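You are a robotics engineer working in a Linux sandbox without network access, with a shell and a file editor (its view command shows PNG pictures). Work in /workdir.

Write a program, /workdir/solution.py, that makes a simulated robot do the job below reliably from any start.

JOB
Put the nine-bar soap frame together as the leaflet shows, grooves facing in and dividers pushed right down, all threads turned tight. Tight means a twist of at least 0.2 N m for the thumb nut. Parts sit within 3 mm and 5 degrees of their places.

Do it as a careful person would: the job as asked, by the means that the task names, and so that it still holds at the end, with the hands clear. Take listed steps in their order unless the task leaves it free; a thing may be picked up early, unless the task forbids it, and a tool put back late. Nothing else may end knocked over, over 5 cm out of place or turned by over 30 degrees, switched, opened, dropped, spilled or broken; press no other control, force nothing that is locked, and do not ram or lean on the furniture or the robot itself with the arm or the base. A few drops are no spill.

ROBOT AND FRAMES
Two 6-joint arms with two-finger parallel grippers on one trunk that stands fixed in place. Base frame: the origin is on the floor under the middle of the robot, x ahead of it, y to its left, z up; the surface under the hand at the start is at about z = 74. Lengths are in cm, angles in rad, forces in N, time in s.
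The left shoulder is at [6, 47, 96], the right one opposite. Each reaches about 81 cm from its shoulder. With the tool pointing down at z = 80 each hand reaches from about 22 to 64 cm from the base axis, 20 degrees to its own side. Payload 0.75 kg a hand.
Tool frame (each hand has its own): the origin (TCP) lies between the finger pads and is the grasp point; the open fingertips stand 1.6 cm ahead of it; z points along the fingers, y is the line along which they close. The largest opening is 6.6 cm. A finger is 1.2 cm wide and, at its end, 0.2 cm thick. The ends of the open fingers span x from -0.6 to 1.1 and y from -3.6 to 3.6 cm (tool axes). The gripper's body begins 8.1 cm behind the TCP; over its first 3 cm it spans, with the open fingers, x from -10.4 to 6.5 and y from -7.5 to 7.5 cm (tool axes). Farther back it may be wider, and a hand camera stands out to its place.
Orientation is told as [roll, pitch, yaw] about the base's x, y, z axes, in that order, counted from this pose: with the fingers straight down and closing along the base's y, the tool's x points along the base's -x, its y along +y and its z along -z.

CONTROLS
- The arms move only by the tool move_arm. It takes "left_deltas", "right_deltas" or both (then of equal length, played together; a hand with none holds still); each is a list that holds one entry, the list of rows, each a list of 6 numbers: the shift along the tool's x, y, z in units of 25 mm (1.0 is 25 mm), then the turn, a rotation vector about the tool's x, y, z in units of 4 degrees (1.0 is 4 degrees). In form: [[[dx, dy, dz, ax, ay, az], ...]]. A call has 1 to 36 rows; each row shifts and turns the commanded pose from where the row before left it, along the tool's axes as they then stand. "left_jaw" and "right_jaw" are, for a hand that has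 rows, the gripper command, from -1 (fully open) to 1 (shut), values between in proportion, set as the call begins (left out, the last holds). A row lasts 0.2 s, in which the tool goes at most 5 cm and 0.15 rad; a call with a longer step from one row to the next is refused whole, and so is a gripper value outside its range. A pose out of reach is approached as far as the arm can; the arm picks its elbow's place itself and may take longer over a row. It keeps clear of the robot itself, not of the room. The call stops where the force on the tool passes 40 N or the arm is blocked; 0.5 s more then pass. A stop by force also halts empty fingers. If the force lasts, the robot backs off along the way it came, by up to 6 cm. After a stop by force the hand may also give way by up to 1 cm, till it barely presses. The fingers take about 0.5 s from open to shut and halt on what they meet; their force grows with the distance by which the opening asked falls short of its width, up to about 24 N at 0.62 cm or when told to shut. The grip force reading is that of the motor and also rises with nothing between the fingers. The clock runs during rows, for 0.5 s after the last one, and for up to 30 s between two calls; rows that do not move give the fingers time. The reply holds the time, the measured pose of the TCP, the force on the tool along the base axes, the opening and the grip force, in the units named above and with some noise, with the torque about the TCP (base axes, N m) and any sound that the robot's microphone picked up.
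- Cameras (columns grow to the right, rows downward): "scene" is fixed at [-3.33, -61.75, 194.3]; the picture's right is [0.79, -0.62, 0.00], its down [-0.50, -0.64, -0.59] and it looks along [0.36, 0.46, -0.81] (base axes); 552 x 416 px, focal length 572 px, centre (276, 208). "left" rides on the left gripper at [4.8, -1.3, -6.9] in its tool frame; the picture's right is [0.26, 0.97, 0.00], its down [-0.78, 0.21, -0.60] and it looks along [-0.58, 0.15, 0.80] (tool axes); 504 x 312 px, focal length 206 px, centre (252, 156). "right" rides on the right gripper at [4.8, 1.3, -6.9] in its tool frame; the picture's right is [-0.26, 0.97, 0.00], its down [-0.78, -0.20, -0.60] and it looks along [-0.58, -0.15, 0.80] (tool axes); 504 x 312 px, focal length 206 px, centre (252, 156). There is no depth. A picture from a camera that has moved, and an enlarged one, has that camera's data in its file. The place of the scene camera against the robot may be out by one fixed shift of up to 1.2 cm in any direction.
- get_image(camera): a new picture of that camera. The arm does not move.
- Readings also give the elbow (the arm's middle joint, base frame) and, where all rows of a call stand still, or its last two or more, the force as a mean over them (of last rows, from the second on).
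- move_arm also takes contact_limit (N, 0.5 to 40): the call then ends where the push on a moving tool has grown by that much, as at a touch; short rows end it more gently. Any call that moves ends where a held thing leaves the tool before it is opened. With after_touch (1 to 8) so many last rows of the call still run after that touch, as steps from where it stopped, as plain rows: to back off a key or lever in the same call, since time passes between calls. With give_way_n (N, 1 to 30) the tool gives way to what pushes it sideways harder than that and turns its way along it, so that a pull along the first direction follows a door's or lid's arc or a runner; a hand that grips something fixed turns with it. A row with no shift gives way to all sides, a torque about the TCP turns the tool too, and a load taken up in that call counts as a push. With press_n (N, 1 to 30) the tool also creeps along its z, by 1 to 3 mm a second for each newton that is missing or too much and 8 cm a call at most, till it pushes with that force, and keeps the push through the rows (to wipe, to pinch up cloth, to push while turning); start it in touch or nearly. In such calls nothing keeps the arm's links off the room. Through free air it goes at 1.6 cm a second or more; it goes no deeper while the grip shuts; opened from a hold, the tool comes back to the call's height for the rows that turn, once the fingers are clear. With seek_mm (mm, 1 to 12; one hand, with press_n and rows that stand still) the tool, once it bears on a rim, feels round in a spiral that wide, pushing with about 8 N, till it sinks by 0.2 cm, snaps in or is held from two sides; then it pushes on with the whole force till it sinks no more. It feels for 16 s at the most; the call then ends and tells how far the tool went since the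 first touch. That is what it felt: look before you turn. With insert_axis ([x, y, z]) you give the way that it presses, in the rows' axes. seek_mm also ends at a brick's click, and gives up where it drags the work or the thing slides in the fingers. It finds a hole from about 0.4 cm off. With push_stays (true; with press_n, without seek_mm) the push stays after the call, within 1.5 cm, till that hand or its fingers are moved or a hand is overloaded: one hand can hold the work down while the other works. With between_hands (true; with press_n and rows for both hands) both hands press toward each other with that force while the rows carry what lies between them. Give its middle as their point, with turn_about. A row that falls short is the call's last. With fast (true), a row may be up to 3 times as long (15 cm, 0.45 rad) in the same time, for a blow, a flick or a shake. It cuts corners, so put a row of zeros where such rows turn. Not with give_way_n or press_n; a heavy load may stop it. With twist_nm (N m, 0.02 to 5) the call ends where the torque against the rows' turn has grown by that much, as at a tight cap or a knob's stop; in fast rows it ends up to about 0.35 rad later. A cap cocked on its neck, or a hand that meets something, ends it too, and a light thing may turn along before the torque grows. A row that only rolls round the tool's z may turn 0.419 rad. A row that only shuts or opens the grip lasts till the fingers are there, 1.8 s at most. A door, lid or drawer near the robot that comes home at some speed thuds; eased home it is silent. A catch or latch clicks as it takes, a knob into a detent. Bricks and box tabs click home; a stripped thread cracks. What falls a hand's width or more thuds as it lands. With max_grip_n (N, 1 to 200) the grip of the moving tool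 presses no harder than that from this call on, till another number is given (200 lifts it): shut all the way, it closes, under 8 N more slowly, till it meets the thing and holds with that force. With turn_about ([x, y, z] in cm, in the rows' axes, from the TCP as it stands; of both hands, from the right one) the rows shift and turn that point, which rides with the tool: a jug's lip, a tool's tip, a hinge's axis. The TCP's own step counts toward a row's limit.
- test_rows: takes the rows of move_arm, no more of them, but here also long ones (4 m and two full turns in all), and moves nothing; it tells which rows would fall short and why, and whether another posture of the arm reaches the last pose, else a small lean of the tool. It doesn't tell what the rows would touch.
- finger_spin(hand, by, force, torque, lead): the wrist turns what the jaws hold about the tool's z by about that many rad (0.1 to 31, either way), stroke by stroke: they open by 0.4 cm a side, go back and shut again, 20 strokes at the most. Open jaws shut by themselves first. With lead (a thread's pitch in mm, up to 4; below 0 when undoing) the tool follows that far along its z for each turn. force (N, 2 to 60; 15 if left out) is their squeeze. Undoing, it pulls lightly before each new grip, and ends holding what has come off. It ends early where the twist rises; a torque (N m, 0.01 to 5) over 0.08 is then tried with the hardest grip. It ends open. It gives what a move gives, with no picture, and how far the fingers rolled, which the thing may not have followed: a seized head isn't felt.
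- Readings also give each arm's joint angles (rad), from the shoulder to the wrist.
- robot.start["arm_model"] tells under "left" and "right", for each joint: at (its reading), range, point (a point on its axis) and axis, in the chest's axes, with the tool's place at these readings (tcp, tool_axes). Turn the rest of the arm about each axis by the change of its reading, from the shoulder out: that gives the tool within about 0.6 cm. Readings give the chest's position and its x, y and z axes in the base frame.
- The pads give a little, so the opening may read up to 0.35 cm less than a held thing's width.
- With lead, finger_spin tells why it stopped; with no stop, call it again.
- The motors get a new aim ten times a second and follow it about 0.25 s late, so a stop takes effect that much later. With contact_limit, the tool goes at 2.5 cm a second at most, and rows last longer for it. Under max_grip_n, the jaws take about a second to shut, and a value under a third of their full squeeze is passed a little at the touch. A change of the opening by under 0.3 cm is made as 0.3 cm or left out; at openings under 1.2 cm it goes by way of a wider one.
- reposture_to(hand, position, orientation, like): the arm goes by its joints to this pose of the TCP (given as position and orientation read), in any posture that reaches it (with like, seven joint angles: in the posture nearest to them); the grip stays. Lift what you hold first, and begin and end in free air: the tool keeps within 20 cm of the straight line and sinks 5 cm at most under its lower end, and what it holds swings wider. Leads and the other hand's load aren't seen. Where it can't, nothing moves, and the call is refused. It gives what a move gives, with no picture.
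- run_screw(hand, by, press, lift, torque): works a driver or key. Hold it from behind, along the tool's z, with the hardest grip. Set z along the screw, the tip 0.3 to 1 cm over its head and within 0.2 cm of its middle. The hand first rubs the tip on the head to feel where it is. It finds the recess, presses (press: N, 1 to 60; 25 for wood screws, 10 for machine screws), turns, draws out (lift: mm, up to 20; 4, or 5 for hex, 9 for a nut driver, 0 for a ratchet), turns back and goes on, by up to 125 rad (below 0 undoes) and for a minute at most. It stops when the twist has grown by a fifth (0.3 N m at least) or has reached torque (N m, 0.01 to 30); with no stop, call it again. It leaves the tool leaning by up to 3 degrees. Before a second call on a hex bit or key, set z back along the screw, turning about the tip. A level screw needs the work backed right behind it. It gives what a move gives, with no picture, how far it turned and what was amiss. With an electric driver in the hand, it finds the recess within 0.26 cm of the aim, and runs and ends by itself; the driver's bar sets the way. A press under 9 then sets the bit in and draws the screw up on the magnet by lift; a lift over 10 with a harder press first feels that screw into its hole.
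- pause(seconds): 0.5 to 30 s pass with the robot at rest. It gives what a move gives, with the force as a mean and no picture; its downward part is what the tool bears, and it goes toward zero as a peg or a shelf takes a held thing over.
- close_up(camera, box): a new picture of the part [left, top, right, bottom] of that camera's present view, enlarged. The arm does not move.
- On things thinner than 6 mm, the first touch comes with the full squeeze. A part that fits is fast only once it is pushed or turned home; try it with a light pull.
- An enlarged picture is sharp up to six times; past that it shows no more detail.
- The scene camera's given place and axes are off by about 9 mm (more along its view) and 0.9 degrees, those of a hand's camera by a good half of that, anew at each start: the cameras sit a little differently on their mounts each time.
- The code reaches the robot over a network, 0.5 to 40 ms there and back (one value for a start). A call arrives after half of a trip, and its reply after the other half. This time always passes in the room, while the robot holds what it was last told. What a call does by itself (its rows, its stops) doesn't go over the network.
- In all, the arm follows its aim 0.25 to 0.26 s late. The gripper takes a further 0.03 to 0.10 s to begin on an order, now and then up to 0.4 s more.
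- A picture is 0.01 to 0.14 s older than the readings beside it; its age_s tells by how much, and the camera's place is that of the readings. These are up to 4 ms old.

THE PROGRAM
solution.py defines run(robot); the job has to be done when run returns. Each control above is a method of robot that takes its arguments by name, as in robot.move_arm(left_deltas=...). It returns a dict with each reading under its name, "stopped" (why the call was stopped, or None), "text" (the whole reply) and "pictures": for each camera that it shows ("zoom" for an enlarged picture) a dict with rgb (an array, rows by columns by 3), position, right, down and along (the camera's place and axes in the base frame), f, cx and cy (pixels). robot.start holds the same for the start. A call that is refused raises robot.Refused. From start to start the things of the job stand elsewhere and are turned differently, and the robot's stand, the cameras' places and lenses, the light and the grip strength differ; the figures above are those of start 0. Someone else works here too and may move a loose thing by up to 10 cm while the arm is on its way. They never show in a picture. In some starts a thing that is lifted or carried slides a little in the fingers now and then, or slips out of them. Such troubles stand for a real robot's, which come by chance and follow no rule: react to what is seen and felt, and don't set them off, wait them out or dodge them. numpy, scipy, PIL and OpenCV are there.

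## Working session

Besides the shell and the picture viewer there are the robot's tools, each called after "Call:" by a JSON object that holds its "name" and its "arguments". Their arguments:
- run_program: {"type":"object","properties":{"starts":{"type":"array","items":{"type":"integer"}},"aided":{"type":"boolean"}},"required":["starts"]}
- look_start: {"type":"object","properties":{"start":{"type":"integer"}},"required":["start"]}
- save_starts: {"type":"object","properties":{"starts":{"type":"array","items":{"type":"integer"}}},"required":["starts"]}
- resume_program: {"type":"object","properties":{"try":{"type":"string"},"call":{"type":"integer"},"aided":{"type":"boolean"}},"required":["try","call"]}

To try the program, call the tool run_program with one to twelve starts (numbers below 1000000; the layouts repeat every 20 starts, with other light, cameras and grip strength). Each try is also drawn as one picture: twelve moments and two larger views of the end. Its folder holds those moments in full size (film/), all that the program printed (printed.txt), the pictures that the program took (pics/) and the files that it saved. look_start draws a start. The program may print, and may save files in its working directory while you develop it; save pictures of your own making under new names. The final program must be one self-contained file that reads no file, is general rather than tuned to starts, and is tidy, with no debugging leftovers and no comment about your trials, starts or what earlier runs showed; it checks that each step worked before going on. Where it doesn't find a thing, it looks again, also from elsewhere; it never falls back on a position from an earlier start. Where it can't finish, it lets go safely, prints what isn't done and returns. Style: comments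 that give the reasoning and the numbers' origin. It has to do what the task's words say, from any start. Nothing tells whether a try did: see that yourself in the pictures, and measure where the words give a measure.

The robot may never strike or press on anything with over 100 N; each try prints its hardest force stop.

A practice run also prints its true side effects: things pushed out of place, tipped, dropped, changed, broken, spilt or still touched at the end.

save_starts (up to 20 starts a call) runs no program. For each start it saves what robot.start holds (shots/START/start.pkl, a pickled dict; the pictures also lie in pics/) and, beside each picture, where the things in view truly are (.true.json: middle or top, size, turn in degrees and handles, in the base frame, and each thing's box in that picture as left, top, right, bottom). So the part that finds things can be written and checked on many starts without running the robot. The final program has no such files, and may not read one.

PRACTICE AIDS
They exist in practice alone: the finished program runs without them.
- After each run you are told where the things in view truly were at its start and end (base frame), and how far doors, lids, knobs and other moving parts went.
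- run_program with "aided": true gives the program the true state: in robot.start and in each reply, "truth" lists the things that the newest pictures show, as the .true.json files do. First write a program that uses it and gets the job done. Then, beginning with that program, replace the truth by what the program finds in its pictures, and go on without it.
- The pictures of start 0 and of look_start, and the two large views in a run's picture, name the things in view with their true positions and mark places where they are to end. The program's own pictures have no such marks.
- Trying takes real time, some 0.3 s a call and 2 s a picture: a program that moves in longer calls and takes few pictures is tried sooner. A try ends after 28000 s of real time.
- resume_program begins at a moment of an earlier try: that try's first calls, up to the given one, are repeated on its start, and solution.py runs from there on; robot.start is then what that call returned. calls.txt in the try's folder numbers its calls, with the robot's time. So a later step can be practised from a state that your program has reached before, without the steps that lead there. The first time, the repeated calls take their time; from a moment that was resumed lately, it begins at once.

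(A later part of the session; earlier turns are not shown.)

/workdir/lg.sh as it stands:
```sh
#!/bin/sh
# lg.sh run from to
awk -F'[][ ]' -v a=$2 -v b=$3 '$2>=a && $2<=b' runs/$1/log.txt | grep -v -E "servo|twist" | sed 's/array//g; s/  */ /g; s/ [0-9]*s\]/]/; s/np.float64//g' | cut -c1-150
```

Call:
{"name": "run_program", "arguments": {"starts": [160,161,162,163,164,165,166,167,168,169,171,173], "aided": true}}

```text
start 160: the program ran to its end; ended at 1155 s after 572 calls; force stops 0; side effects: none; picture: runs/033_start160/film.png
truly, at the start (base frame, cm): frame base middle [51.7, -1.7, 78.4], turned 170.0 degrees; frame side middle [53.2, 30.9, 77.1], turned -88.0 degrees; frame side middle [57.6, 31.0, 77.1], turned -88.0 degrees; frame end middle [53.8, -27.5, 77.1], turned -90.0 degrees; frame end middle [58.2, -27.5, 77.1], turned -90.0 degrees; long divider middle [45.6, 30.7, 76.9], turned -88.0 degrees; long divider middle [49.2, 30.8, 76.9], turned -88.0 degrees; cross divider middle [46.2, -27.5, 76.9], turned -90.0 degrees; cross divider middle [49.8, -27.5, 76.9], turned -90.0 degrees; clamp bar middle [41.4, 30.5, 76.2], turned -88.0 degrees; clamp bar middle [30.6, 28.8, 74.6], turned -95.0 degrees; thumb nut middle [32.0, -6.2, 74.8], turned -146.0 degrees; thumb nut middle [39.7, -25.1, 75.6], turned 90.0 degrees; thumb nut middle [38.5, -30.6, 75.6], turned -5.0 degrees; thumb nut middle [69.7, -37.5, 74.8], turned -123.0 degrees; long parts rack middle [47.6, 30.7, 75.1], turned -88.0 degrees
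truly, at the end (base frame, cm): frame base middle [38.8, 1.3, 78.4], turned 180.0 degrees; frame side middle [39.0, 9.4, 77.9], turned 0.0 degrees; frame side middle [38.8, -6.8, 77.9], turned 179.0 degrees; frame end middle [28.4, 1.3, 77.9], turned 89.0 degrees; frame end middle [49.3, 1.2, 77.9], turned -90.0 degrees; long divider middle [38.9, 3.9, 78.1], turned 180.0 degrees; long divider middle [38.9, -1.2, 78.1], turned 0.0 degrees; cross divider middle [35.6, 1.3, 78.1], turned -90.0 degrees; cross divider middle [42.3, 1.3, 78.1], turned 90.0 degrees; clamp bar middle [38.9, -6.6, 80.8], turned 0.0 degrees; clamp bar middle [39.0, 9.3, 80.8], turned 180.0 degrees; thumb nut middle [31.8, -24.4, 74.8], turned -151.0 degrees; thumb nut middle [39.4, -25.1, 75.6], turned 90.0 degrees; thumb nut middle [38.2, -30.6, 75.6], turned -5.0 degrees; thumb nut middle [69.7, -37.5, 74.8], turned -123.0 degrees; long parts rack middle [47.6, 30.7, 75.1], turned -88.0 degrees
The frame is together and all nuts are tight.
96.  ])}
[569 1825s] seated bar [-0.08  0.   -0.03 -0.08 -0.07  0.06] TRUE [38.9, -6.6, 80.8] y0.0 t0
[569 1825s] checkpoint t 1141.2
[572 1830s] end

start 161: the program ran to its end; ended at 1308 s after 477 calls; force stops 6, the hardest at 53 N; side effects: none; picture: runs/033_start161/film.png
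truly, at the start (base frame, cm): frame base middle [51.2, -0.5, 78.4], turned -90.0 degrees; frame side middle [53.6, 29.6, 77.1], turned -88.0 degrees; frame side middle [58.0, 29.7, 77.1], turned -88.0 degrees; frame end middle [53.8, -27.5, 77.1], turned -90.0 degrees; frame end middle [58.2, -27.5, 77.1], turned -90.0 degrees; long divider middle [46.0, 29.3, 76.9], turned -88.0 degrees; long divider middle [49.6, 29.4, 76.9], turned -88.0 degrees; cross divider middle [46.2, -27.5, 76.9], turned -90.0 degrees; cross divider middle [49.8, -27.5, 76.9], turned -90.0 degrees; clamp bar middle [41.8, 29.1, 76.2], turned -88.0 degrees; clamp bar middle [34.0, 21.1, 75.2], turned -105.0 degrees; thumb nut middle [66.3, -13.3, 74.8], turned -130.0 degrees; thumb nut middle [39.7, -25.1, 75.6], turned 90.0 degrees; thumb nut middle [39.7, -29.9, 75.6], turned 90.0 degrees; thumb nut middle [51.6, -40.2, 74.8], turned -4.0 degrees; short parts rack middle [48.2, -27.5, 75.1], turned -90.0 degrees
truly, at the end (base frame, cm): frame base middle [38.0, -2.5, 78.4], turned -89.0 degrees; frame side middle [29.9, -2.5, 77.9], turned 91.0 degrees; frame side middle [46.1, -2.3, 77.9], turned -89.0 degrees; frame end middle [38.9, -40.9, 74.5], turned 180.0 degrees; frame end middle [38.2, -12.9, 77.9], turned -179.0 degrees; long divider middle [46.1, 29.3, 76.9], turned -88.0 degrees; long divider middle [49.7, 29.4, 76.9], turned -88.0 degrees; cross divider middle [46.7, -27.4, 76.9], turned -90.0 degrees; cross divider middle [37.6, -38.8, 75.6], turned 180.0 degrees; clamp bar middle [41.9, 29.1, 76.2], turned -88.0 degrees; clamp bar middle [31.6, 26.3, 74.6], turned -90.0 degrees; thumb nut middle [66.3, -13.3, 74.8], turned -130.0 degrees; thumb nut middle [40.0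, -25.0, 75.6], turned 90.0 degrees; thumb nut middle [39.9, -29.8, 75.6], turned 90.0 degrees; thumb nut middle [51.6, -40.2, 74.8], turned -4.0 degrees; long parts rack middle [48.1, 29.4, 75.1], turned -88.0 degrees
Not done: 1 end(s) not in place, 2 long divider(s) not in place, 2 cross divider(s) not in place, 2 bar(s) not in place, 4 nut(s) not in place, 4 nut(s) not tight. Last trouble: a end is not where it was.
]), end: array([  0.38,   0.25, 368.  ])}
[462 2523s] TROUBLE a end is not where it was
[468 2538s] TROUBLE a end is not where it was
[477 2545s] end

start 162: the program ran to its end; ended at 1431 s after 690 calls; force stops 0; side effects: none; picture: runs/033_start162/film.png
truly, at the start (base frame, cm): frame base middle [49.9, -1.1, 78.4], turned -84.0 degrees; frame side middle [54.6, 29.7, 77.1], turned -88.0 degrees; frame side middle [59.0, 29.9, 77.1], turned -88.0 degrees; frame end middle [53.8, -27.5, 77.1], turned -90.0 degrees; frame end middle [58.2, -27.5, 77.1], turned -90.0 degrees; long divider middle [47.0, 29.4, 76.9], turned -88.0 degrees; long divider middle [50.6, 29.6, 76.9], turned -88.0 degrees; cross divider middle [46.2, -27.5, 76.9], turned -90.0 degrees; cross divider middle [49.8, -27.5, 76.9], turned -90.0 degrees; clamp bar middle [42.8, 29.2, 76.2], turned -88.0 degrees; clamp bar middle [38.8, 29.1, 76.2], turned -88.0 degrees; thumb nut middle [43.1, -44.2, 74.8], turned -24.0 degrees; thumb nut middle [39.7, -25.1, 75.6], turned 90.0 degrees; thumb nut middle [39.7, -29.9, 75.6], turned 90.0 degrees; thumb nut middle [32.2, -14.2, 74.8], turned 106.0 degrees; short parts rack middle [48.2, -27.5, 75.1], turned -90.0 degrees
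truly, at the end (base frame, cm): frame base middle [38.3, -2.0, 78.4], turned -90.0 degrees; frame side middle [46.4, -2.1, 77.9], turned -90.0 degrees; frame end middle [38.4, -12.5, 77.9], turned -180.0 degrees; frame end middle [38.3, 8.4, 77.9], turned 0.0 degrees; long divider middle [40.9, -2.1, 78.1], turned -90.0 degrees; long divider middle [35.8, -2.1, 78.1], turned 90.0 degrees; cross divider middle [38.4, -5.4, 78.1], turned 0.0 degrees; cross divider middle [38.4, 1.3, 78.1], turned 0.0 degrees; clamp bar middle [46.4, -2.1, 80.8], turned 90.0 degrees; clamp bar middle [30.3, -2.1, 80.8], turned -90.0 degrees; thumb nut middle [43.1, -44.2, 74.8], turned -24.0 degrees; thumb nut middle [39.7, -25.1, 75.6], turned 90.0 degrees; thumb nut middle [39.7, -29.9, 75.6], turned 90.0 degrees; long parts rack middle [48.9, 29.5, 75.1], turned -88.0 degrees; short parts rack middle [48.3, -27.5, 75.1], turned -90.0 degrees; microwave door middle [5.6, -73.6, 104.0], turned to 0.0 degrees (shut 0.0, open 100.0)
truly, parts that move: microwave door turns from 0 (shut) to 100 (open) degrees: 0 at the start, 0 to 0 on the way, 0 at the end
The frame is together and all nuts are tight.
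8 , 288.  ])}
[687 2376s] seated bar [0.1  0.1  0.02 0.1  0.12 0.04] TRUE [46.4, -2.1, 80.8] y90.0 t0
[687 2376s] checkpoint t 1416.0
[690 2380s] end

start 163: the program ran to its end; ended at 1207 s after 621 calls; force stops 0; side effects: none; picture: runs/033_start163/film.png
truly, at the start (base frame, cm): frame base middle [45.6, -15.9, 78.4], turned -93.0 degrees; frame side middle [48.8, 14.7, 77.1], turned -92.0 degrees; frame side middle [53.2, 14.6, 77.1], turned -92.0 degrees; frame end middle [48.8, -42.5, 77.1], turned -90.0 degrees; frame end middle [53.2, -42.5, 77.1], turned -90.0 degrees; long divider middle [41.2, 15.0, 76.9], turned -92.0 degrees; long divider middle [44.8, 14.9, 76.9], turned -92.0 degrees; cross divider middle [41.2, -42.5, 76.9], turned -90.0 degrees; cross divider middle [44.8, -42.5, 76.9], turned -90.0 degrees; clamp bar middle [37.0, 15.1, 76.2], turned -92.0 degrees; clamp bar middle [28.7, 7.0, 75.0], turned -88.0 degrees; thumb nut middle [28.6, -16.6, 74.8], turned -21.0 degrees; thumb nut middle [34.7, -40.1, 75.6], turned 90.0 degrees; thumb nut middle [33.9, -48.1, 75.6], turned 157.0 degrees; thumb nut middle [53.5, -57.1, 74.8], turned 97.0 degrees; short parts rack middle [43.2, -42.5, 75.1], turned -90.0 degrees
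truly, at the end (base frame, cm): frame base middle [33.1, -14.1, 78.4], turned -91.0 degrees; frame side middle [25.1, -13.9, 77.9], turned 89.0 degrees; frame side middle [41.2, -14.2, 77.9], turned -91.0 degrees; frame end middle [33.0, -24.5, 77.9], turned 179.0 degrees; frame end middle [33.4, -3.6, 77.9], turned -1.0 degrees; long divider middle [30.6, -14.0, 78.1], turned 89.0 degrees; long divider middle [35.7, -14.0, 78.1], turned -91.0 degrees; cross divider middle [33.1, -17.3, 78.1], turned 179.0 degrees; cross divider middle [33.2, -10.7, 78.1], turned -1.0 degrees; clamp bar middle [41.2, -14.1, 80.8], turned -91.0 degrees; clamp bar middle [25.1, -13.8, 80.8], turned -91.0 degrees; thumb nut middle [26.9, -39.5, 74.8], turned -54.0 degrees; thumb nut middle [34.8, -40.1, 75.6], turned 90.0 degrees; thumb nut middle [34.0, -48.1, 75.6], turned 157.0 degrees; thumb nut middle [53.5, -57.1, 74.8], turned 97.0 degrees; short parts rack middle [43.4, -42.5, 75.1], turned -90.0 degrees
The frame is together and all nuts are tight.
  ])}
[618 1966s] seated bar [ 0.08 -0.14  0.03  0.08 -0.07  0.01] TRUE [41.2, -14.1, 80.8] y-91.0 t0
[618 1966s] checkpoint t 1195.5
[621 1970s] end

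start 164: the program ran to its end; ended at 451 s after 98 calls; force stops 0; side effects: none; picture: runs/033_start164/film.png
truly, at the start (base frame, cm): frame base middle [46.6, 3.4, 78.4], turned -177.0 degrees; frame side middle [49.5, 30.3, 77.1], turned -91.0 degrees; frame side middle [53.9, 30.3, 77.1], turned -91.0 degrees; frame end middle [48.8, -22.5, 77.1], turned -90.0 degrees; frame end middle [53.2, -22.5, 77.1], turned -90.0 degrees; long divider middle [41.9, 30.4, 76.9], turned -91.0 degrees; long divider middle [45.5, 30.4, 76.9], turned -91.0 degrees; cross divider middle [41.2, -22.5, 76.9], turned -90.0 degrees; cross divider middle [44.8, -22.5, 76.9], turned -90.0 degrees; clamp bar middle [37.7, 30.5, 76.2], turned -91.0 degrees; clamp bar middle [29.3, 35.0, 75.0], turned 81.0 degrees; thumb nut middle [27.3, -6.8, 74.8], turned -19.0 degrees; thumb nut middle [34.7, -20.1, 75.6], turned 90.0 degrees; thumb nut middle [34.7, -24.9, 75.6], turned 90.0 degrees; thumb nut middle [41.9, -35.8, 74.8], turned 25.0 degrees; long parts rack middle [43.9, 30.4, 75.1], turned -91.0 degrees
truly, at the end (base frame, cm): frame base middle [35.8, 2.3, 78.4], turned -180.0 degrees; frame side middle [51.1, 30.3, 76.9], turned -91.0 degrees; frame side middle [54.1, 30.3, 77.1], turned -91.0 degrees; frame end middle [48.8, -22.5, 77.1], turned -90.0 degrees; frame end middle [53.2, -22.5, 77.1], turned -90.0 degrees; long divider middle [41.9, 30.4, 76.9], turned -91.0 degrees; long divider middle [45.5, 30.4, 76.9], turned -91.0 degrees; cross divider middle [41.2, -22.5, 76.9], turned -90.0 degrees; cross divider middle [44.8, -22.5, 76.9], turned -90.0 degrees; clamp bar middle [37.7, 30.5, 76.2], turned -91.0 degrees; clamp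 bar middle [29.3, 35.0, 75.0], turned 81.0 degrees; thumb nut middle [26.6, 18.1, 74.8], turned -28.0 degrees; thumb nut middle [34.7, -20.1, 75.6], turned 90.0 degrees; thumb nut middle [34.7, -24.9, 75.6], turned 90.0 degrees; thumb nut middle [41.9, -35.8, 74.8], turned 25.0 degrees; long parts rack middle [43.9, 30.4, 75.1], turned -91.0 degrees
Not done: 2 side(s) not in place, 2 end(s) not in place, 2 long divider(s) not in place, 2 cross divider(s) not in place, 2 bar(s) not in place, 4 nut(s) not in place, 4 nut(s) not tight. Last trouble: the left arm has no clear way to [56. 33. 86.].
[97 1791s] plan side left 7.8 True [3.13 0.   4.37] [  0. 172.   0.]
[97 1791s] TROUBLE the left arm has no clear way to [56. 33. 86.]
[98 1797s] end

start 165: the program ran to its end; ended at 1619 s after 765 calls; force stops 1, the hardest at 52 N; side effects: none; picture: runs/033_start165/film.png
truly, at the start (base frame, cm): frame base middle [49.5, -15.5, 78.4], turned -82.0 degrees; frame side middle [50.1, 14.6, 77.1], turned -92.0 degrees; frame side middle [54.5, 14.5, 77.1], turned -92.0 degrees; frame end middle [48.8, -42.5, 77.1], turned -90.0 degrees; frame end middle [53.2, -42.5, 77.1], turned -90.0 degrees; long divider middle [42.5, 14.9, 76.9], turned -92.0 degrees; long divider middle [46.1, 14.8, 76.9], turned -92.0 degrees; cross divider middle [41.2, -42.5, 76.9], turned -90.0 degrees; cross divider middle [44.8, -42.5, 76.9], turned -90.0 degrees; clamp bar middle [38.3, 15.0, 76.2], turned -92.0 degrees; clamp bar middle [31.5, 15.1, 75.7], turned -81.0 degrees; thumb nut middle [31.0, -8.7, 74.8], turned 173.0 degrees; thumb nut middle [34.7, -40.1, 75.6], turned 90.0 degrees; thumb nut middle [34.7, -44.9, 75.6], turned 90.0 degrees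; thumb nut middle [37.8, -59.7, 74.8], turned 99.0 degrees; long parts rack middle [44.5, 14.8, 75.1], turned -92.0 degrees
truly, at the end (base frame, cm): frame base middle [33.3, -13.6, 78.4], turned -91.0 degrees; frame side middle [25.3, -13.6, 77.9], turned 89.0 degrees; frame side middle [41.4, -13.7, 77.9], turned -91.0 degrees; frame end middle [33.2, -24.1, 77.9], turned 179.0 degrees; frame end middle [33.5, -3.2, 77.9], turned -1.0 degrees; long divider middle [30.8, -13.5, 78.1], turned 90.0 degrees; long divider middle [35.9, -13.6, 78.1], turned -90.0 degrees; cross divider middle [33.4, -10.2, 78.1], turned 180.0 degrees; cross divider middle [33.3, -16.9, 78.1], turned 0.0 degrees; clamp bar middle [25.3, -13.6, 80.8], turned -91.0 degrees; clamp bar middle [41.4, -13.7, 80.8], turned -90.0 degrees; thumb nut middle [34.0, -40.4, 75.6], turned 90.0 degrees; thumb nut middle [33.7, -45.1, 75.6], turned 89.0 degrees; thumb nut middle [37.8, -59.7, 74.8], turned 99.0 degrees; short parts rack middle [42.7, -42.8, 75.1], turned -90.0 degrees; long parts rack middle [44.4, 14.8, 75.1], turned -92.0 degrees
The frame is together and all nuts are tight.
  ])}
[762 2636s] seated bar [ 0.04 -0.06 -0.02  0.04 -0.06  0.03] TRUE [41.4, -13.7, 80.8] y-90.0 t0
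[762 2636s] checkpoint t 1607.2
[765 2640s] end

start 166: the program ran to its end; ended at 1647 s after 673 calls; force stops 0; side effects: none; picture: runs/033_start166/film.png
truly, at the start (base frame, cm): frame base middle [51.2, -0.5, 78.4], turned -90.0 degrees; frame side middle [53.6, 29.7, 77.1], turned -86.0 degrees; frame side middle [57.9, 30.0, 77.1], turned -86.0 degrees; frame end middle [53.8, -27.5, 77.1], turned -90.0 degrees; frame end middle [58.2, -27.5, 77.1], turned -90.0 degrees; long divider middle [46.0, 29.2, 76.9], turned -86.0 degrees; long divider middle [49.6, 29.4, 76.9], turned -86.0 degrees; cross divider middle [46.2, -27.5, 76.9], turned -90.0 degrees; cross divider middle [49.8, -27.5, 76.9], turned -90.0 degrees; clamp bar middle [41.8, 28.9, 76.2], turned -86.0 degrees; clamp bar middle [33.2, 20.6, 74.6], turned -86.0 degrees; thumb nut middle [37.1, -17.9, 75.6], turned -119.0 degrees; thumb nut middle [39.7, -25.1, 75.6], turned 90.0 degrees; thumb nut middle [39.7, -29.9, 75.6], turned 90.0 degrees; thumb nut middle [32.5, -32.8, 74.8], turned -67.0 degrees; long parts rack middle [48.0, 29.3, 75.1], turned -86.0 degrees
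truly, at the end (base frame, cm): frame base middle [37.9, -2.4, 78.4], turned -91.0 degrees; frame side middle [29.8, -2.3, 77.9], turned 90.0 degrees; frame side middle [46.0, -2.4, 77.9], turned -91.0 degrees; frame end middle [37.8, -12.9, 77.9], turned 179.0 degrees; frame end middle [38.1, 8.1, 77.9], turned 0.0 degrees; long divider middle [40.5, -2.4, 78.1], turned 89.0 degrees; long divider middle [35.5, -2.3, 78.1], turned 89.0 degrees; cross divider middle [59.2, 5.0, 74.1], turned 1.0 degrees; cross divider middle [38.0, -5.7, 78.1], turned -1.0 degrees; clamp bar middle [41.6, 28.9, 76.2], turned -86.0 degrees; clamp bar middle [32.1, 26.5, 74.6], turned -90.0 degrees; thumb nut middle [31.9, -21.3, 74.8], turned -127.0 degrees; thumb nut middle [39.7, -25.1, 75.6], turned 90.0 degrees; thumb nut middle [39.7, -29.9, 75.6], turned 90.0 degrees; thumb nut middle [32.5, -32.8, 74.8], turned -67.0 degrees; long parts rack middle [47.8, 29.3, 75.1], turned -86.0 degrees
Not done: 1 cross divider(s) not in place, 2 bar(s) not in place, 4 nut(s) not in place, 4 nut(s) not tight. Last trouble: no hand can bring a cross divider from where it lies to where it has to go.
-0.01] TRUE [59.2, 5.0, 74.1] y1.0 t90
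[672 2467s] TROUBLE no hand can bring a cross divider from where it lies to where it has to go
[673 2471s] end

start 167: the program ran to its end; ended at 1062 s after 425 calls; force stops 0; side effects: none; picture: runs/033_start167/film.png
truly, at the start (base frame, cm): frame base middle [48.1, -1.8, 78.4], turned -177.0 degrees; frame side middle [50.4, 31.1, 77.1], turned -85.0 degrees; frame side middle [54.8, 31.5, 77.1], turned -85.0 degrees; frame end middle [48.8, -27.5, 77.1], turned -90.0 degrees; frame end middle [53.2, -27.5, 77.1], turned -90.0 degrees; long divider middle [42.8, 30.5, 76.9], turned -85.0 degrees; long divider middle [46.4, 30.8, 76.9], turned -85.0 degrees; cross divider middle [41.2, -27.5, 76.9], turned -90.0 degrees; cross divider middle [44.8, -27.5, 76.9], turned -90.0 degrees; clamp bar middle [38.6, 30.1, 76.2], turned -85.0 degrees; clamp bar middle [27.6, 37.3, 74.6], turned 90.0 degrees; thumb nut middle [42.9, -43.0, 74.8], turned 175.0 degrees; thumb nut middle [34.7, -25.1, 75.6], turned 90.0 degrees; thumb nut middle [34.7, -29.9, 75.6], turned 90.0 degrees; thumb nut middle [27.9, -24.5, 74.8], turned 14.0 degrees; short parts rack middle [43.2, -27.5, 75.1], turned -90.0 degrees
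truly, at the end (base frame, cm): frame base middle [36.1, 2.2, 78.4], turned -180.0 degrees; frame side middle [36.2, -5.8, 77.9], turned -180.0 degrees; frame side middle [36.1, 10.3, 77.9], turned 0.0 degrees; frame end middle [46.6, 2.3, 77.9], turned -90.0 degrees; frame end middle [25.7, 2.2, 77.9], turned 90.0 degrees; long divider middle [36.1, 4.8, 78.1], turned 0.0 degrees; long divider middle [36.1, -0.3, 78.1], turned -180.0 degrees; cross divider middle [32.8, 2.3, 78.1], turned 90.0 degrees; cross divider middle [42.9, 47.3, 74.1], turned 2.0 degrees; clamp bar middle [38.6, 30.1, 76.2], turned -85.0 degrees; clamp bar middle [27.6, 37.3, 74.6], turned 90.0 degrees; thumb nut middle [42.9, -43.0, 74.8], turned 175.0 degrees; thumb nut middle [34.7, -25.2, 75.6], turned 90.0 degrees; thumb nut middle [34.7, -30.0, 75.6], turned 90.0 degrees; thumb nut middle [27.9, -24.5, 74.8], turned 14.0 degrees; long parts rack middle [44.8, 30.6, 75.1], turned -85.0 degrees
Not done: 1 cross divider(s) not in place, 2 bar(s) not in place, 4 nut(s) not in place, 4 nut(s) not tight. Last trouble: the left arm has no clear way to [27.  8. 97.].
[416 2026s] TROUBLE the left arm has no clear way to [27.  8. 97.]
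[417 2069s] TROUBLE the left arm has no clear way to [27.  8. 97.]
[425 2141s] end

start 168: the program ran to its end; ended at 1479 s after 648 calls; force stops 0; side effects: none; picture: runs/033_start168/film.png
truly, at the start (base frame, cm): frame base middle [48.4, -12.0, 78.4], turned 11.0 degrees; frame side middle [48.8, 18.8, 77.1], turned -106.0 degrees; frame side middle [53.1, 17.5, 77.1], turned -106.0 degrees; frame end middle [48.8, -37.5, 77.1], turned -90.0 degrees; frame end middle [53.2, -37.5, 77.1], turned -90.0 degrees; long divider middle [41.6, 20.9, 76.9], turned -106.0 degrees; long divider middle [45.0, 19.9, 76.9], turned -106.0 degrees; cross divider middle [41.2, -37.5, 76.9], turned -90.0 degrees; cross divider middle [44.8, -37.5, 76.9], turned -90.0 degrees; clamp bar middle [37.5, 22.1, 76.2], turned -106.0 degrees; clamp bar middle [33.7, 23.2, 76.2], turned -106.0 degrees; thumb nut middle [29.5, -20.0, 74.8], turned 147.0 degrees; thumb nut middle [34.7, -35.1, 75.6], turned 90.0 degrees; thumb nut middle [34.7, -39.9, 75.6], turned 90.0 degrees; thumb nut middle [36.3, -53.1, 74.8], turned -89.0 degrees; long parts rack middle [43.5, 20.4, 75.1], turned -106.0 degrees
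truly, at the end (base frame, cm): frame base middle [37.0, -6.0, 78.4], turned -8.0 degrees; frame side middle [35.9, -13.9, 77.9], turned 172.0 degrees; frame side middle [38.2, 2.0, 77.9], turned -8.0 degrees; frame end middle [47.4, -7.4, 77.9], turned -98.0 degrees; frame end middle [26.7, -4.4, 77.9], turned 82.0 degrees; long divider middle [36.6, -8.5, 78.1], turned -8.0 degrees; long divider middle [37.3, -3.4, 78.1], turned 172.0 degrees; cross divider middle [33.7, -5.4, 78.1], turned -98.0 degrees; cross divider middle [40.3, -6.4, 78.1], turned 82.0 degrees; clamp bar middle [35.9, -13.9, 80.8], turned 172.0 degrees; clamp bar middle [38.2, 2.0, 80.8], turned 172.0 degrees; thumb nut middle [26.9, -25.5, 74.8], turned 148.0 degrees; thumb nut middle [34.3, -35.1, 75.6], turned 90.0 degrees; thumb nut middle [34.3, -39.9, 75.6], turned 90.0 degrees; thumb nut middle [36.3, -53.1, 74.8], turned -89.0 degrees; short parts rack middle [42.7, -37.5, 75.1], turned -90.0 degrees
The frame is together and all nuts are tight.
, 430.  ])}
[645 2576s] seated bar [0.03 0.06 0.05 0.03 0.04 0.03] TRUE [35.9, -13.9, 80.8] y172.0 t0
[645 2576s] checkpoint t 1460.5
[648 2580s] end

start 169: the program ran to its end; ended at 1429 s after 670 calls; force stops 0; side effects: none; picture: runs/033_start169/film.png
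truly, at the start (base frame, cm): frame base middle [57.2, -7.6, 78.4], turned 171.0 degrees; frame side middle [59.0, 22.9, 77.1], turned -86.0 degrees; frame side middle [63.4, 23.2, 77.1], turned -86.0 degrees; frame end middle [58.8, -32.5, 77.1], turned -90.0 degrees; frame end middle [63.2, -32.5, 77.1], turned -90.0 degrees; long divider middle [51.4, 22.4, 76.9], turned -86.0 degrees; long divider middle [55.0, 22.6, 76.9], turned -86.0 degrees; cross divider middle [51.2, -32.5, 76.9], turned -90.0 degrees; cross divider middle [54.8, -32.5, 76.9], turned -90.0 degrees; clamp bar middle [47.3, 22.1, 76.2], turned -86.0 degrees; clamp bar middle [41.5, 27.0, 76.2], turned -87.0 degrees; thumb nut middle [51.3, -48.3, 74.8], turned 66.0 degrees; thumb nut middle [44.7, -30.1, 75.6], turned 90.0 degrees; thumb nut middle [44.7, -34.9, 75.6], turned 90.0 degrees; thumb nut middle [37.0, -29.7, 74.8], turned 60.0 degrees; short parts rack middle [53.2, -32.5, 75.1], turned -90.0 degrees
truly, at the end (base frame, cm): frame base middle [45.3, -3.7, 78.4], turned 176.0 degrees; frame side middle [46.0, 4.4, 77.9], turned -4.0 degrees; frame side middle [44.6, -11.7, 77.9], turned 176.0 degrees; frame end middle [34.9, -2.8, 77.9], turned 85.0 degrees; frame end middle [55.8, -4.5, 77.9], turned -95.0 degrees; long divider middle [45.1, -6.2, 78.1], turned -5.0 degrees; long divider middle [45.5, -1.1, 78.1], turned -5.0 degrees; cross divider middle [41.9, -3.4, 78.1], turned -95.0 degrees; cross divider middle [48.6, -3.9, 78.1], turned -95.0 degrees; clamp bar middle [44.7, -11.6, 80.8], turned 176.0 degrees; clamp bar middle [45.9, 4.4, 80.8], turned -5.0 degrees; thumb nut middle [51.3, -48.3, 74.8], turned 66.0 degrees; thumb nut middle [44.8, -30.1, 75.6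], turned 90.0 degrees; thumb nut middle [44.8, -34.9, 75.6], turned 90.0 degrees; thumb nut middle [37.0, -29.7, 74.8], turned 60.0 degrees; short parts rack middle [53.4, -32.5, 75.1], turned -90.0 degrees
truly, parts that move: microwave door turns from 0 (shut) to 100 (open) degrees: 0 at the start, 0 to 0 on the way, 0 at the end
The frame is together and all nuts are tight.
  ])}
[666 2259s] seated bar [ 0.05 -0.04 -0.01  0.05 -0.04  0.04] TRUE [44.7, -11.6, 80.8] y176.0 t0
[666 2259s] checkpoint t 1408.3
[670 2265s] end

start 171: the program ran to its end; ended at 1268 s after 630 calls; force stops 0; side effects: none; picture: runs/033_start171/film.png
truly, at the start (base frame, cm): frame base middle [50.3, -1.6, 78.4], turned -89.0 degrees; frame side middle [53.1, 28.7, 77.1], turned -94.0 degrees; frame side middle [57.5, 28.4, 77.1], turned -94.0 degrees; frame end middle [53.8, -27.5, 77.1], turned -90.0 degrees; frame end middle [58.2, -27.5, 77.1], turned -90.0 degrees; long divider middle [45.5, 29.3, 76.9], turned -94.0 degrees; long divider middle [49.1, 29.0, 76.9], turned -94.0 degrees; cross divider middle [46.2, -27.5, 76.9], turned -90.0 degrees; cross divider middle [49.8, -27.5, 76.9], turned -90.0 degrees; clamp bar middle [41.3, 29.6, 76.2], turned -94.0 degrees; clamp bar middle [32.0, 28.5, 75.0], turned 77.0 degrees; thumb nut middle [32.8, -2.1, 74.8], turned 63.0 degrees; thumb nut middle [39.7, -25.1, 75.6], turned 90.0 degrees; thumb nut middle [39.7, -29.9, 75.6], turned 90.0 degrees; thumb nut middle [41.6, -44.7, 74.8], turned 90.0 degrees; short parts rack middle [48.2, -27.5, 75.1], turned -90.0 degrees
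truly, at the end (base frame, cm): frame base middle [37.9, -2.8, 78.4], turned -90.0 degrees; frame side middle [29.8, -2.8, 77.9], turned 90.0 degrees; frame side middle [46.0, -2.8, 77.9], turned -90.0 degrees; frame end middle [38.0, 7.7, 77.9], turned 0.0 degrees; frame end middle [37.8, -13.3, 77.9], turned 180.0 degrees; long divider middle [35.3, -2.8, 78.1], turned 89.0 degrees; long divider middle [40.4, -2.8, 78.1], turned 89.0 degrees; cross divider middle [37.9, 0.6, 78.1], turned -180.0 degrees; cross divider middle [37.9, -6.1, 78.1], turned 0.0 degrees; clamp bar middle [29.9, -2.7, 80.8], turned -90.0 degrees; clamp bar middle [45.9, -2.9, 80.8], turned -90.0 degrees; thumb nut middle [32.2, -21.6, 74.8], turned 31.0 degrees; thumb nut middle [39.4, -25.1, 75.6], turned 90.0 degrees; thumb nut middle [39.4, -29.9, 75.6], turned 90.0 degrees; thumb nut middle [41.6, -44.7, 74.8], turned 90.0 degrees; long parts rack middle [47.4, 29.2, 75.1], turned -94.0 degrees
truly, parts that move: microwave door turns from 0 (shut) to 100 (open) degrees: 0 at the start, 0 to 0 on the way, 0 at the end
The frame is together and all nuts are tight.
.  ])}
[627 2060s] seated bar [ 0.07  0.07  0.06  0.07 -0.07  0.  ] TRUE [45.9, -2.9, 80.8] y-90.0 t0
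[627 2060s] checkpoint t 1252.6
[630 2066s] end

start 173: the program ran to its end; ended at 1026 s after 561 calls; force stops 0; side effects: none; picture: runs/033_start173/film.png
truly, at the start (base frame, cm): frame base middle [46.0, -0.5, 78.4], turned -97.0 degrees; frame side middle [42.7, 31.7, 77.1], turned -91.0 degrees; frame side middle [47.1, 31.7, 77.1], turned -91.0 degrees; frame end middle [43.8, -27.5, 77.1], turned -90.0 degrees; frame end middle [48.2, -27.5, 77.1], turned -90.0 degrees; long divider middle [35.1, 31.9, 76.9], turned -91.0 degrees; long divider middle [38.7, 31.8, 76.9], turned -91.0 degrees; cross divider middle [36.2, -27.5, 76.9], turned -90.0 degrees; cross divider middle [39.8, -27.5, 76.9], turned -90.0 degrees; clamp bar middle [30.9, 31.9, 76.2], turned -91.0 degrees; clamp bar middle [26.9, 32.0, 76.2], turned -91.0 degrees; thumb nut middle [42.9, -40.9, 74.8], turned -67.0 degrees; thumb nut middle [29.7, -25.1, 75.6], turned 90.0 degrees; thumb nut middle [29.7, -29.9, 75.6], turned 90.0 degrees; thumb nut middle [27.3, -4.0, 74.8], turned -165.0 degrees; long parts rack middle [37.1, 31.8, 75.1], turned -91.0 degrees
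truly, at the end (base frame, cm): frame base middle [32.0, -1.5, 78.4], turned -91.0 degrees; frame side middle [40.1, -1.5, 77.9], turned -91.0 degrees; frame side middle [23.9, -1.4, 77.9], turned 90.0 degrees; frame end middle [31.9, -11.9, 77.9], turned 179.0 degrees; frame end middle [32.2, 9.0, 77.9], turned 0.0 degrees; long divider middle [29.5, -1.5, 78.1], turned -91.0 degrees; long divider middle [34.6, -1.5, 78.1], turned -91.0 degrees; cross divider middle [32.0, -4.8, 78.1], turned 180.0 degrees; cross divider middle [32.1, 1.9, 78.1], turned 180.0 degrees; clamp bar middle [40.1, -1.6, 80.8], turned -91.0 degrees; clamp bar middle [24.0, -1.4, 80.8], turned -90.0 degrees; thumb nut middle [42.9, -40.9, 74.8], turned -67.0 degrees; thumb nut middle [29.6, -25.1, 75.6], turned 90.0 degrees; thumb nut middle [29.6, -29.9, 75.6], turned 90.0 degrees; thumb nut middle [22.2, 38.0, 74.8], turned -63.0 degrees; long parts rack middle [37.0, 31.8, 75.1], turned -91.0 degrees
The frame is together and all nuts are tight.
.  ])}
[558 1445s] seated bar [-0.09 -0.07  0.01 -0.09 -0.07  0.02] TRUE [40.1, -1.6, 80.8] y-91.0 t0
[558 1445s] checkpoint t 1014.3
[561 1449s] end
```

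```bash
cd /workdir; cat > tl.sh <<'E'
#!/bin/sh
# tl.sh run from to: troubles and drops only
./lg.sh $1 $2 $3 | grep -E "DROP|FOUND|TROUBLE|grooves .* [123]$|put down|handover|gone" | cut -c1-135 | awk '{k=$0; sub(/^\[[0-9]*\] /,"",k); if (k!=p) print; p=k}'
E
chmod +x tl.sh; grep -c DROP runs/033_*/log.txt | sed 's/runs.033_start//; s/.log.txt//' | tr '\n' ' '; echo; ./tl.sh 033_start161 150 480 | head -42; echo; ./tl.sh 033_start164 0 100 | head -12
```

```text
160:4 161:3 162:7 163:6 164:1 165:4 166:7 167:3 168:6 169:6 171:5 173:3 
[171] DROP side [59.27 29.24 88. ]
[173] TROUBLE the arm was stopped: dropped on purpose
[183] FOUND side [56.1 29.13 76.62] x [-0.16 0.99 -0.01] z [-0.99 -0.16 0.01] TRUE [54.9, 29.5, 76.7] y-80.0 t90
[197] handover left 1.3 [ 1.44 -1.23 2.28] [ 0.53 -127. -127.4 ] [-2.56 0. 4.27] [179.56 0. 12.56] [29.19 -6.59 94.37] [ -15.54 57.99 -
[247] DROP end [ 52.87 -26.73 90. ]
[249] TROUBLE the arm was stopped: dropped on purpose
[260] gone cross divider
[260] FOUND end [ 52.43 -26.68 78.1 ] x [0.01 1. 0. ] z [-0.67 0. 0.74] TRUE [51.6, -26.2, 78.0] y-90.0 t51
[260] FOUND cross divider [ 50.26 -27.94 76.93] x [0.01 1. 0. ] z [-0.14 -0. 0.99] TRUE [49.6, -27.5, 76.9] y-90.0 t7
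[298] TROUBLE the end does not sit in its place: [[0.01 1.14 0.42]
[308] TROUBLE a end is not where it was
[321] gone end
[321] FOUND end [ 52.83 -26.6 76.86] x [ 0.01 1. -0. ] z [-0.99 0.01 0.14] TRUE [52.2, -26.2, 76.9] y-90.0 t84
[321] FOUND end [ 38.86 -12.6 78.32] x [ 1. 0. -0.] z [ 0. -0.36 0.93] TRUE [38.1, -12.3, 78.3] y-179.0 t22
[359] TROUBLE the arm was stopped: stopped in row 4 (right hand): the force on the tool passed its limit at 40 N (the readings are from
[387] TROUBLE the arm was stopped: stopped in row 4 (right hand): the force on the tool passed its limit at 53 N (the readings are from
[401] TROUBLE the arm was stopped: stopped in row 4 (right hand): the force on the tool passed its limit at 40 N (the readings are from
[429] TROUBLE the arm was stopped: stopped in row 3 (right hand): the force on the tool passed its limit at 47 N (the readings are from
[436] TROUBLE the end lies otherwise than it seemed from afar
[462] TROUBLE a end is not where it was

[40] put down nut [26.8 17.95 74.84] TRUE [26.6, 18.1, 74.8] y-28.0 t0
[76] DROP side [49.63 29.91 85.79]
[78] TROUBLE the arm was stopped: dropped on purpose
[87] gone side
[91] FOUND side [54.47 29.8 77.15] x [0.03 1. 0. ] z [ 0.13 -0. 0.99] TRUE [54.1, 30.3, 77.1] y-91.0 t7
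[91] FOUND side [51.5 29.87 76.91] x [ 0.03 1. -0. ] z [ 0.99 -0.03 0.14] TRUE [51.1, 30.3, 76.9] y-91.0 t83
[91] TROUBLE the left arm has no clear way to [56. 30. 86.]
[92] TROUBLE the left arm has no clear way to [56. 28. 86.]
[93] TROUBLE the left arm has no clear way to [56. 33. 86.]
[94] TROUBLE the left arm has no clear way to [56. 32. 86.]
[95] TROUBLE the left arm has no clear way to [55. 27. 86.]
[97] TROUBLE the left arm has no clear way to [56. 33. 86.]
```

```bash
cd /workdir && ./lg.sh 033_start161 260 402 | grep -v "stand by" | cut -c1-140 | sed 's/{base: ([^)]*),* *//' | head -75
```

```text
[260] gone cross divider
[260] grooves 1.5 0
[260] relocated end []
[260] FOUND end [ 52.43 -26.68 78.1 ] x [0.01 1. 0. ] z [-0.67 0. 0.74] TRUE [51.6, -26.2, 78.0] y-90.0 t51
[260] FOUND cross divider [ 50.26 -27.94 76.93] x [0.01 1. 0. ] z [-0.14 -0. 0.99] TRUE [49.6, -27.5, 76.9] y-90.0 t7
[260] plan end right 0.4 True [-0.35 0. 4.25] [180. 0. 0.]
[262] judged {end: ([ 0.82, 0.82, 98. ])}
[262] grooves 0.0 0
[264] judged {end: ([ 0.81, 0.8 , 126. ])}
[264] grooves 0.0 0
[267] shut end 0.99 [ 0.07 0.06 -0.09] [0.05 0.09 0.04]
[274] judged end: ([ 0.81, 0.67, 387. ])}
[274] over end [ 0.1 -0.14 7.45 0.1 -0.32 7.54]
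[277] judged end: ([ 0.87, 0.85, 389. ])}
[277] over end [ 0.26 -0.2 5.61 0.27 -0.13 5.2 ]
[280] judged end: ([ 0.89, 0.87, 399. ])}
[280] over end [ 0.17 -0.27 5.24 0.17 -0.23 5.23]
[286] judged end: ([ 0.89, 0.86, 385. ])}
[286] entered [0.1 0.16 3.54 0.1 0.13 3.45]
[288] down [0.03 0.17 0.31 0.03 0.14 0.25]
[290] judged end: ([ 0.86, 0.85, 324. ])}
[290] down seen [0.11 0.14 0.32 0.11 0.07 0.21]
[293] down [ 0.06 -0.07 0.06 0.06 -0.04 -0.03]
[298] wider end [ 0.52 0.42 444. ] [ 0.77 0.54 395. ]
[298] judged end: ([ 0.77, 0.54, 395. ])}
[298] TROUBLE the end does not sit in its place: [[0.01 1.14 0.42]
[303] plan end right 2.2 True [-2.87 0. 4.37] [ 0. 172. 0.]
[307] judged end: ([ 0.34, 0.35, 87. ])}
[308] judged end: ([ 0.28, 0.28, 208. ])}
[308] TROUBLE a end is not where it was
[321] gone end
[321] grooves 1.0 0
[321] grooves 1.17 0
[321] relocated end []
[321] FOUND end [ 52.83 -26.6 76.86] x [ 0.01 1. -0. ] z [-0.99 0.01 0.14] TRUE [52.2, -26.2, 76.9] y-90.0 t84
[321] FOUND end [ 38.86 -12.6 78.32] x [ 1. 0. -0.] z [ 0. -0.36 0.93] TRUE [38.1, -12.3, 78.3] y-179.0 t22
[321] plan end right 2.1 True [3.56 0. 4.27] [ -0. -172. -0.]
[323] judged end: ([ 0.65, 0.6 , 103. ])}
[323] grooves 0.0 0
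[325] judged end: ([ 0.64, 0.62, 112. ])}
[325] grooves 0.0 0
[330] shut end 0.99 [-0.02 -0.04 0.11] [-0.05 0.17 0.16]
[335] judged end: ([ 0.82, 0.69, 488. ])}
[335] over end [ 0.06 -0.06 7.78 0.06 -0.06 7.71]
[338] judged end: ([ 0.91, 0.87, 481. ])}
[338] over end [0.31 0.11 5.65 0.31 0.1 5.51]
[344] judged end: ([ 0.93, 0.91, 472. ])}
[344] entered [ 0.03 0.09 3.46 0.03 -0.04 3.28]
[346] down [ 0.2 -0.03 0.06 0.2 -0.04 -0.01]
[351] judged end: ([ 0.88, 0.78, 496. ])}
[351] seated end [0.13 0.03 0.02 0.13 0.03 0.03] TRUE [38.2, -12.9, 77.9] y-179.0 t0
[351] checkpoint t 809.3
[353] judged end: ([ 0.98, 0.92, 59. ])}
[353] grooves 1.0 0
[355] judged end: ([ 1. , 0.93, 72. ])}
[355] grooves 1.0 0
[359] stopped: stopped in row 4 (right hand): the force on the tool passed its limit at 40 N (the readings are from after the stop); the com
[359] TROUBLE the arm was stopped: stopped in row 4 (right hand): the force on the tool passed its limit at 40 N (the readings are from afte
[367] judged {end: ([ 0.95, 0.92, 59. ])}
[367] grooves 1.0 0
[369] judged {end: ([ 0.95, 0.93, 73. ])}
[369] grooves 1.0 0
[373] stopped: stopped in row 4 (right hand): the force on the tool passed its limit at 40 N (the readings are from after the stop); the com
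[373] TROUBLE the arm was stopped: stopped in row 4 (right hand): the force on the tool passed its limit at 40 N (the readings are from afte
[381] judged end: ([ 0.98, 0.92, 64. ])}
[381] grooves 1.0 0
[383] judged end: ([ 1. , 0.93, 75. ])}
[383] grooves 1.0 0
[387] stopped: stopped in row 4 (right hand): the force on the tool passed its limit at 53 N (the readings are from after the stop); the com
[387] TROUBLE the arm was stopped: stopped in row 4 (right hand): the force on the tool passed its limit at 53 N (the readings are from afte
[395] judged end: ([ 0.95, 0.92, 61. ])}
[395] grooves 1.0 0
[397] judged {end: ([ 0.92, 0.9 , 76. ])}
[397] grooves 1.0 0
[401] stopped: stopped in row 4 (right hand): the force on the tool passed its limit at 40 N (the readings are from after the stop); the com
```

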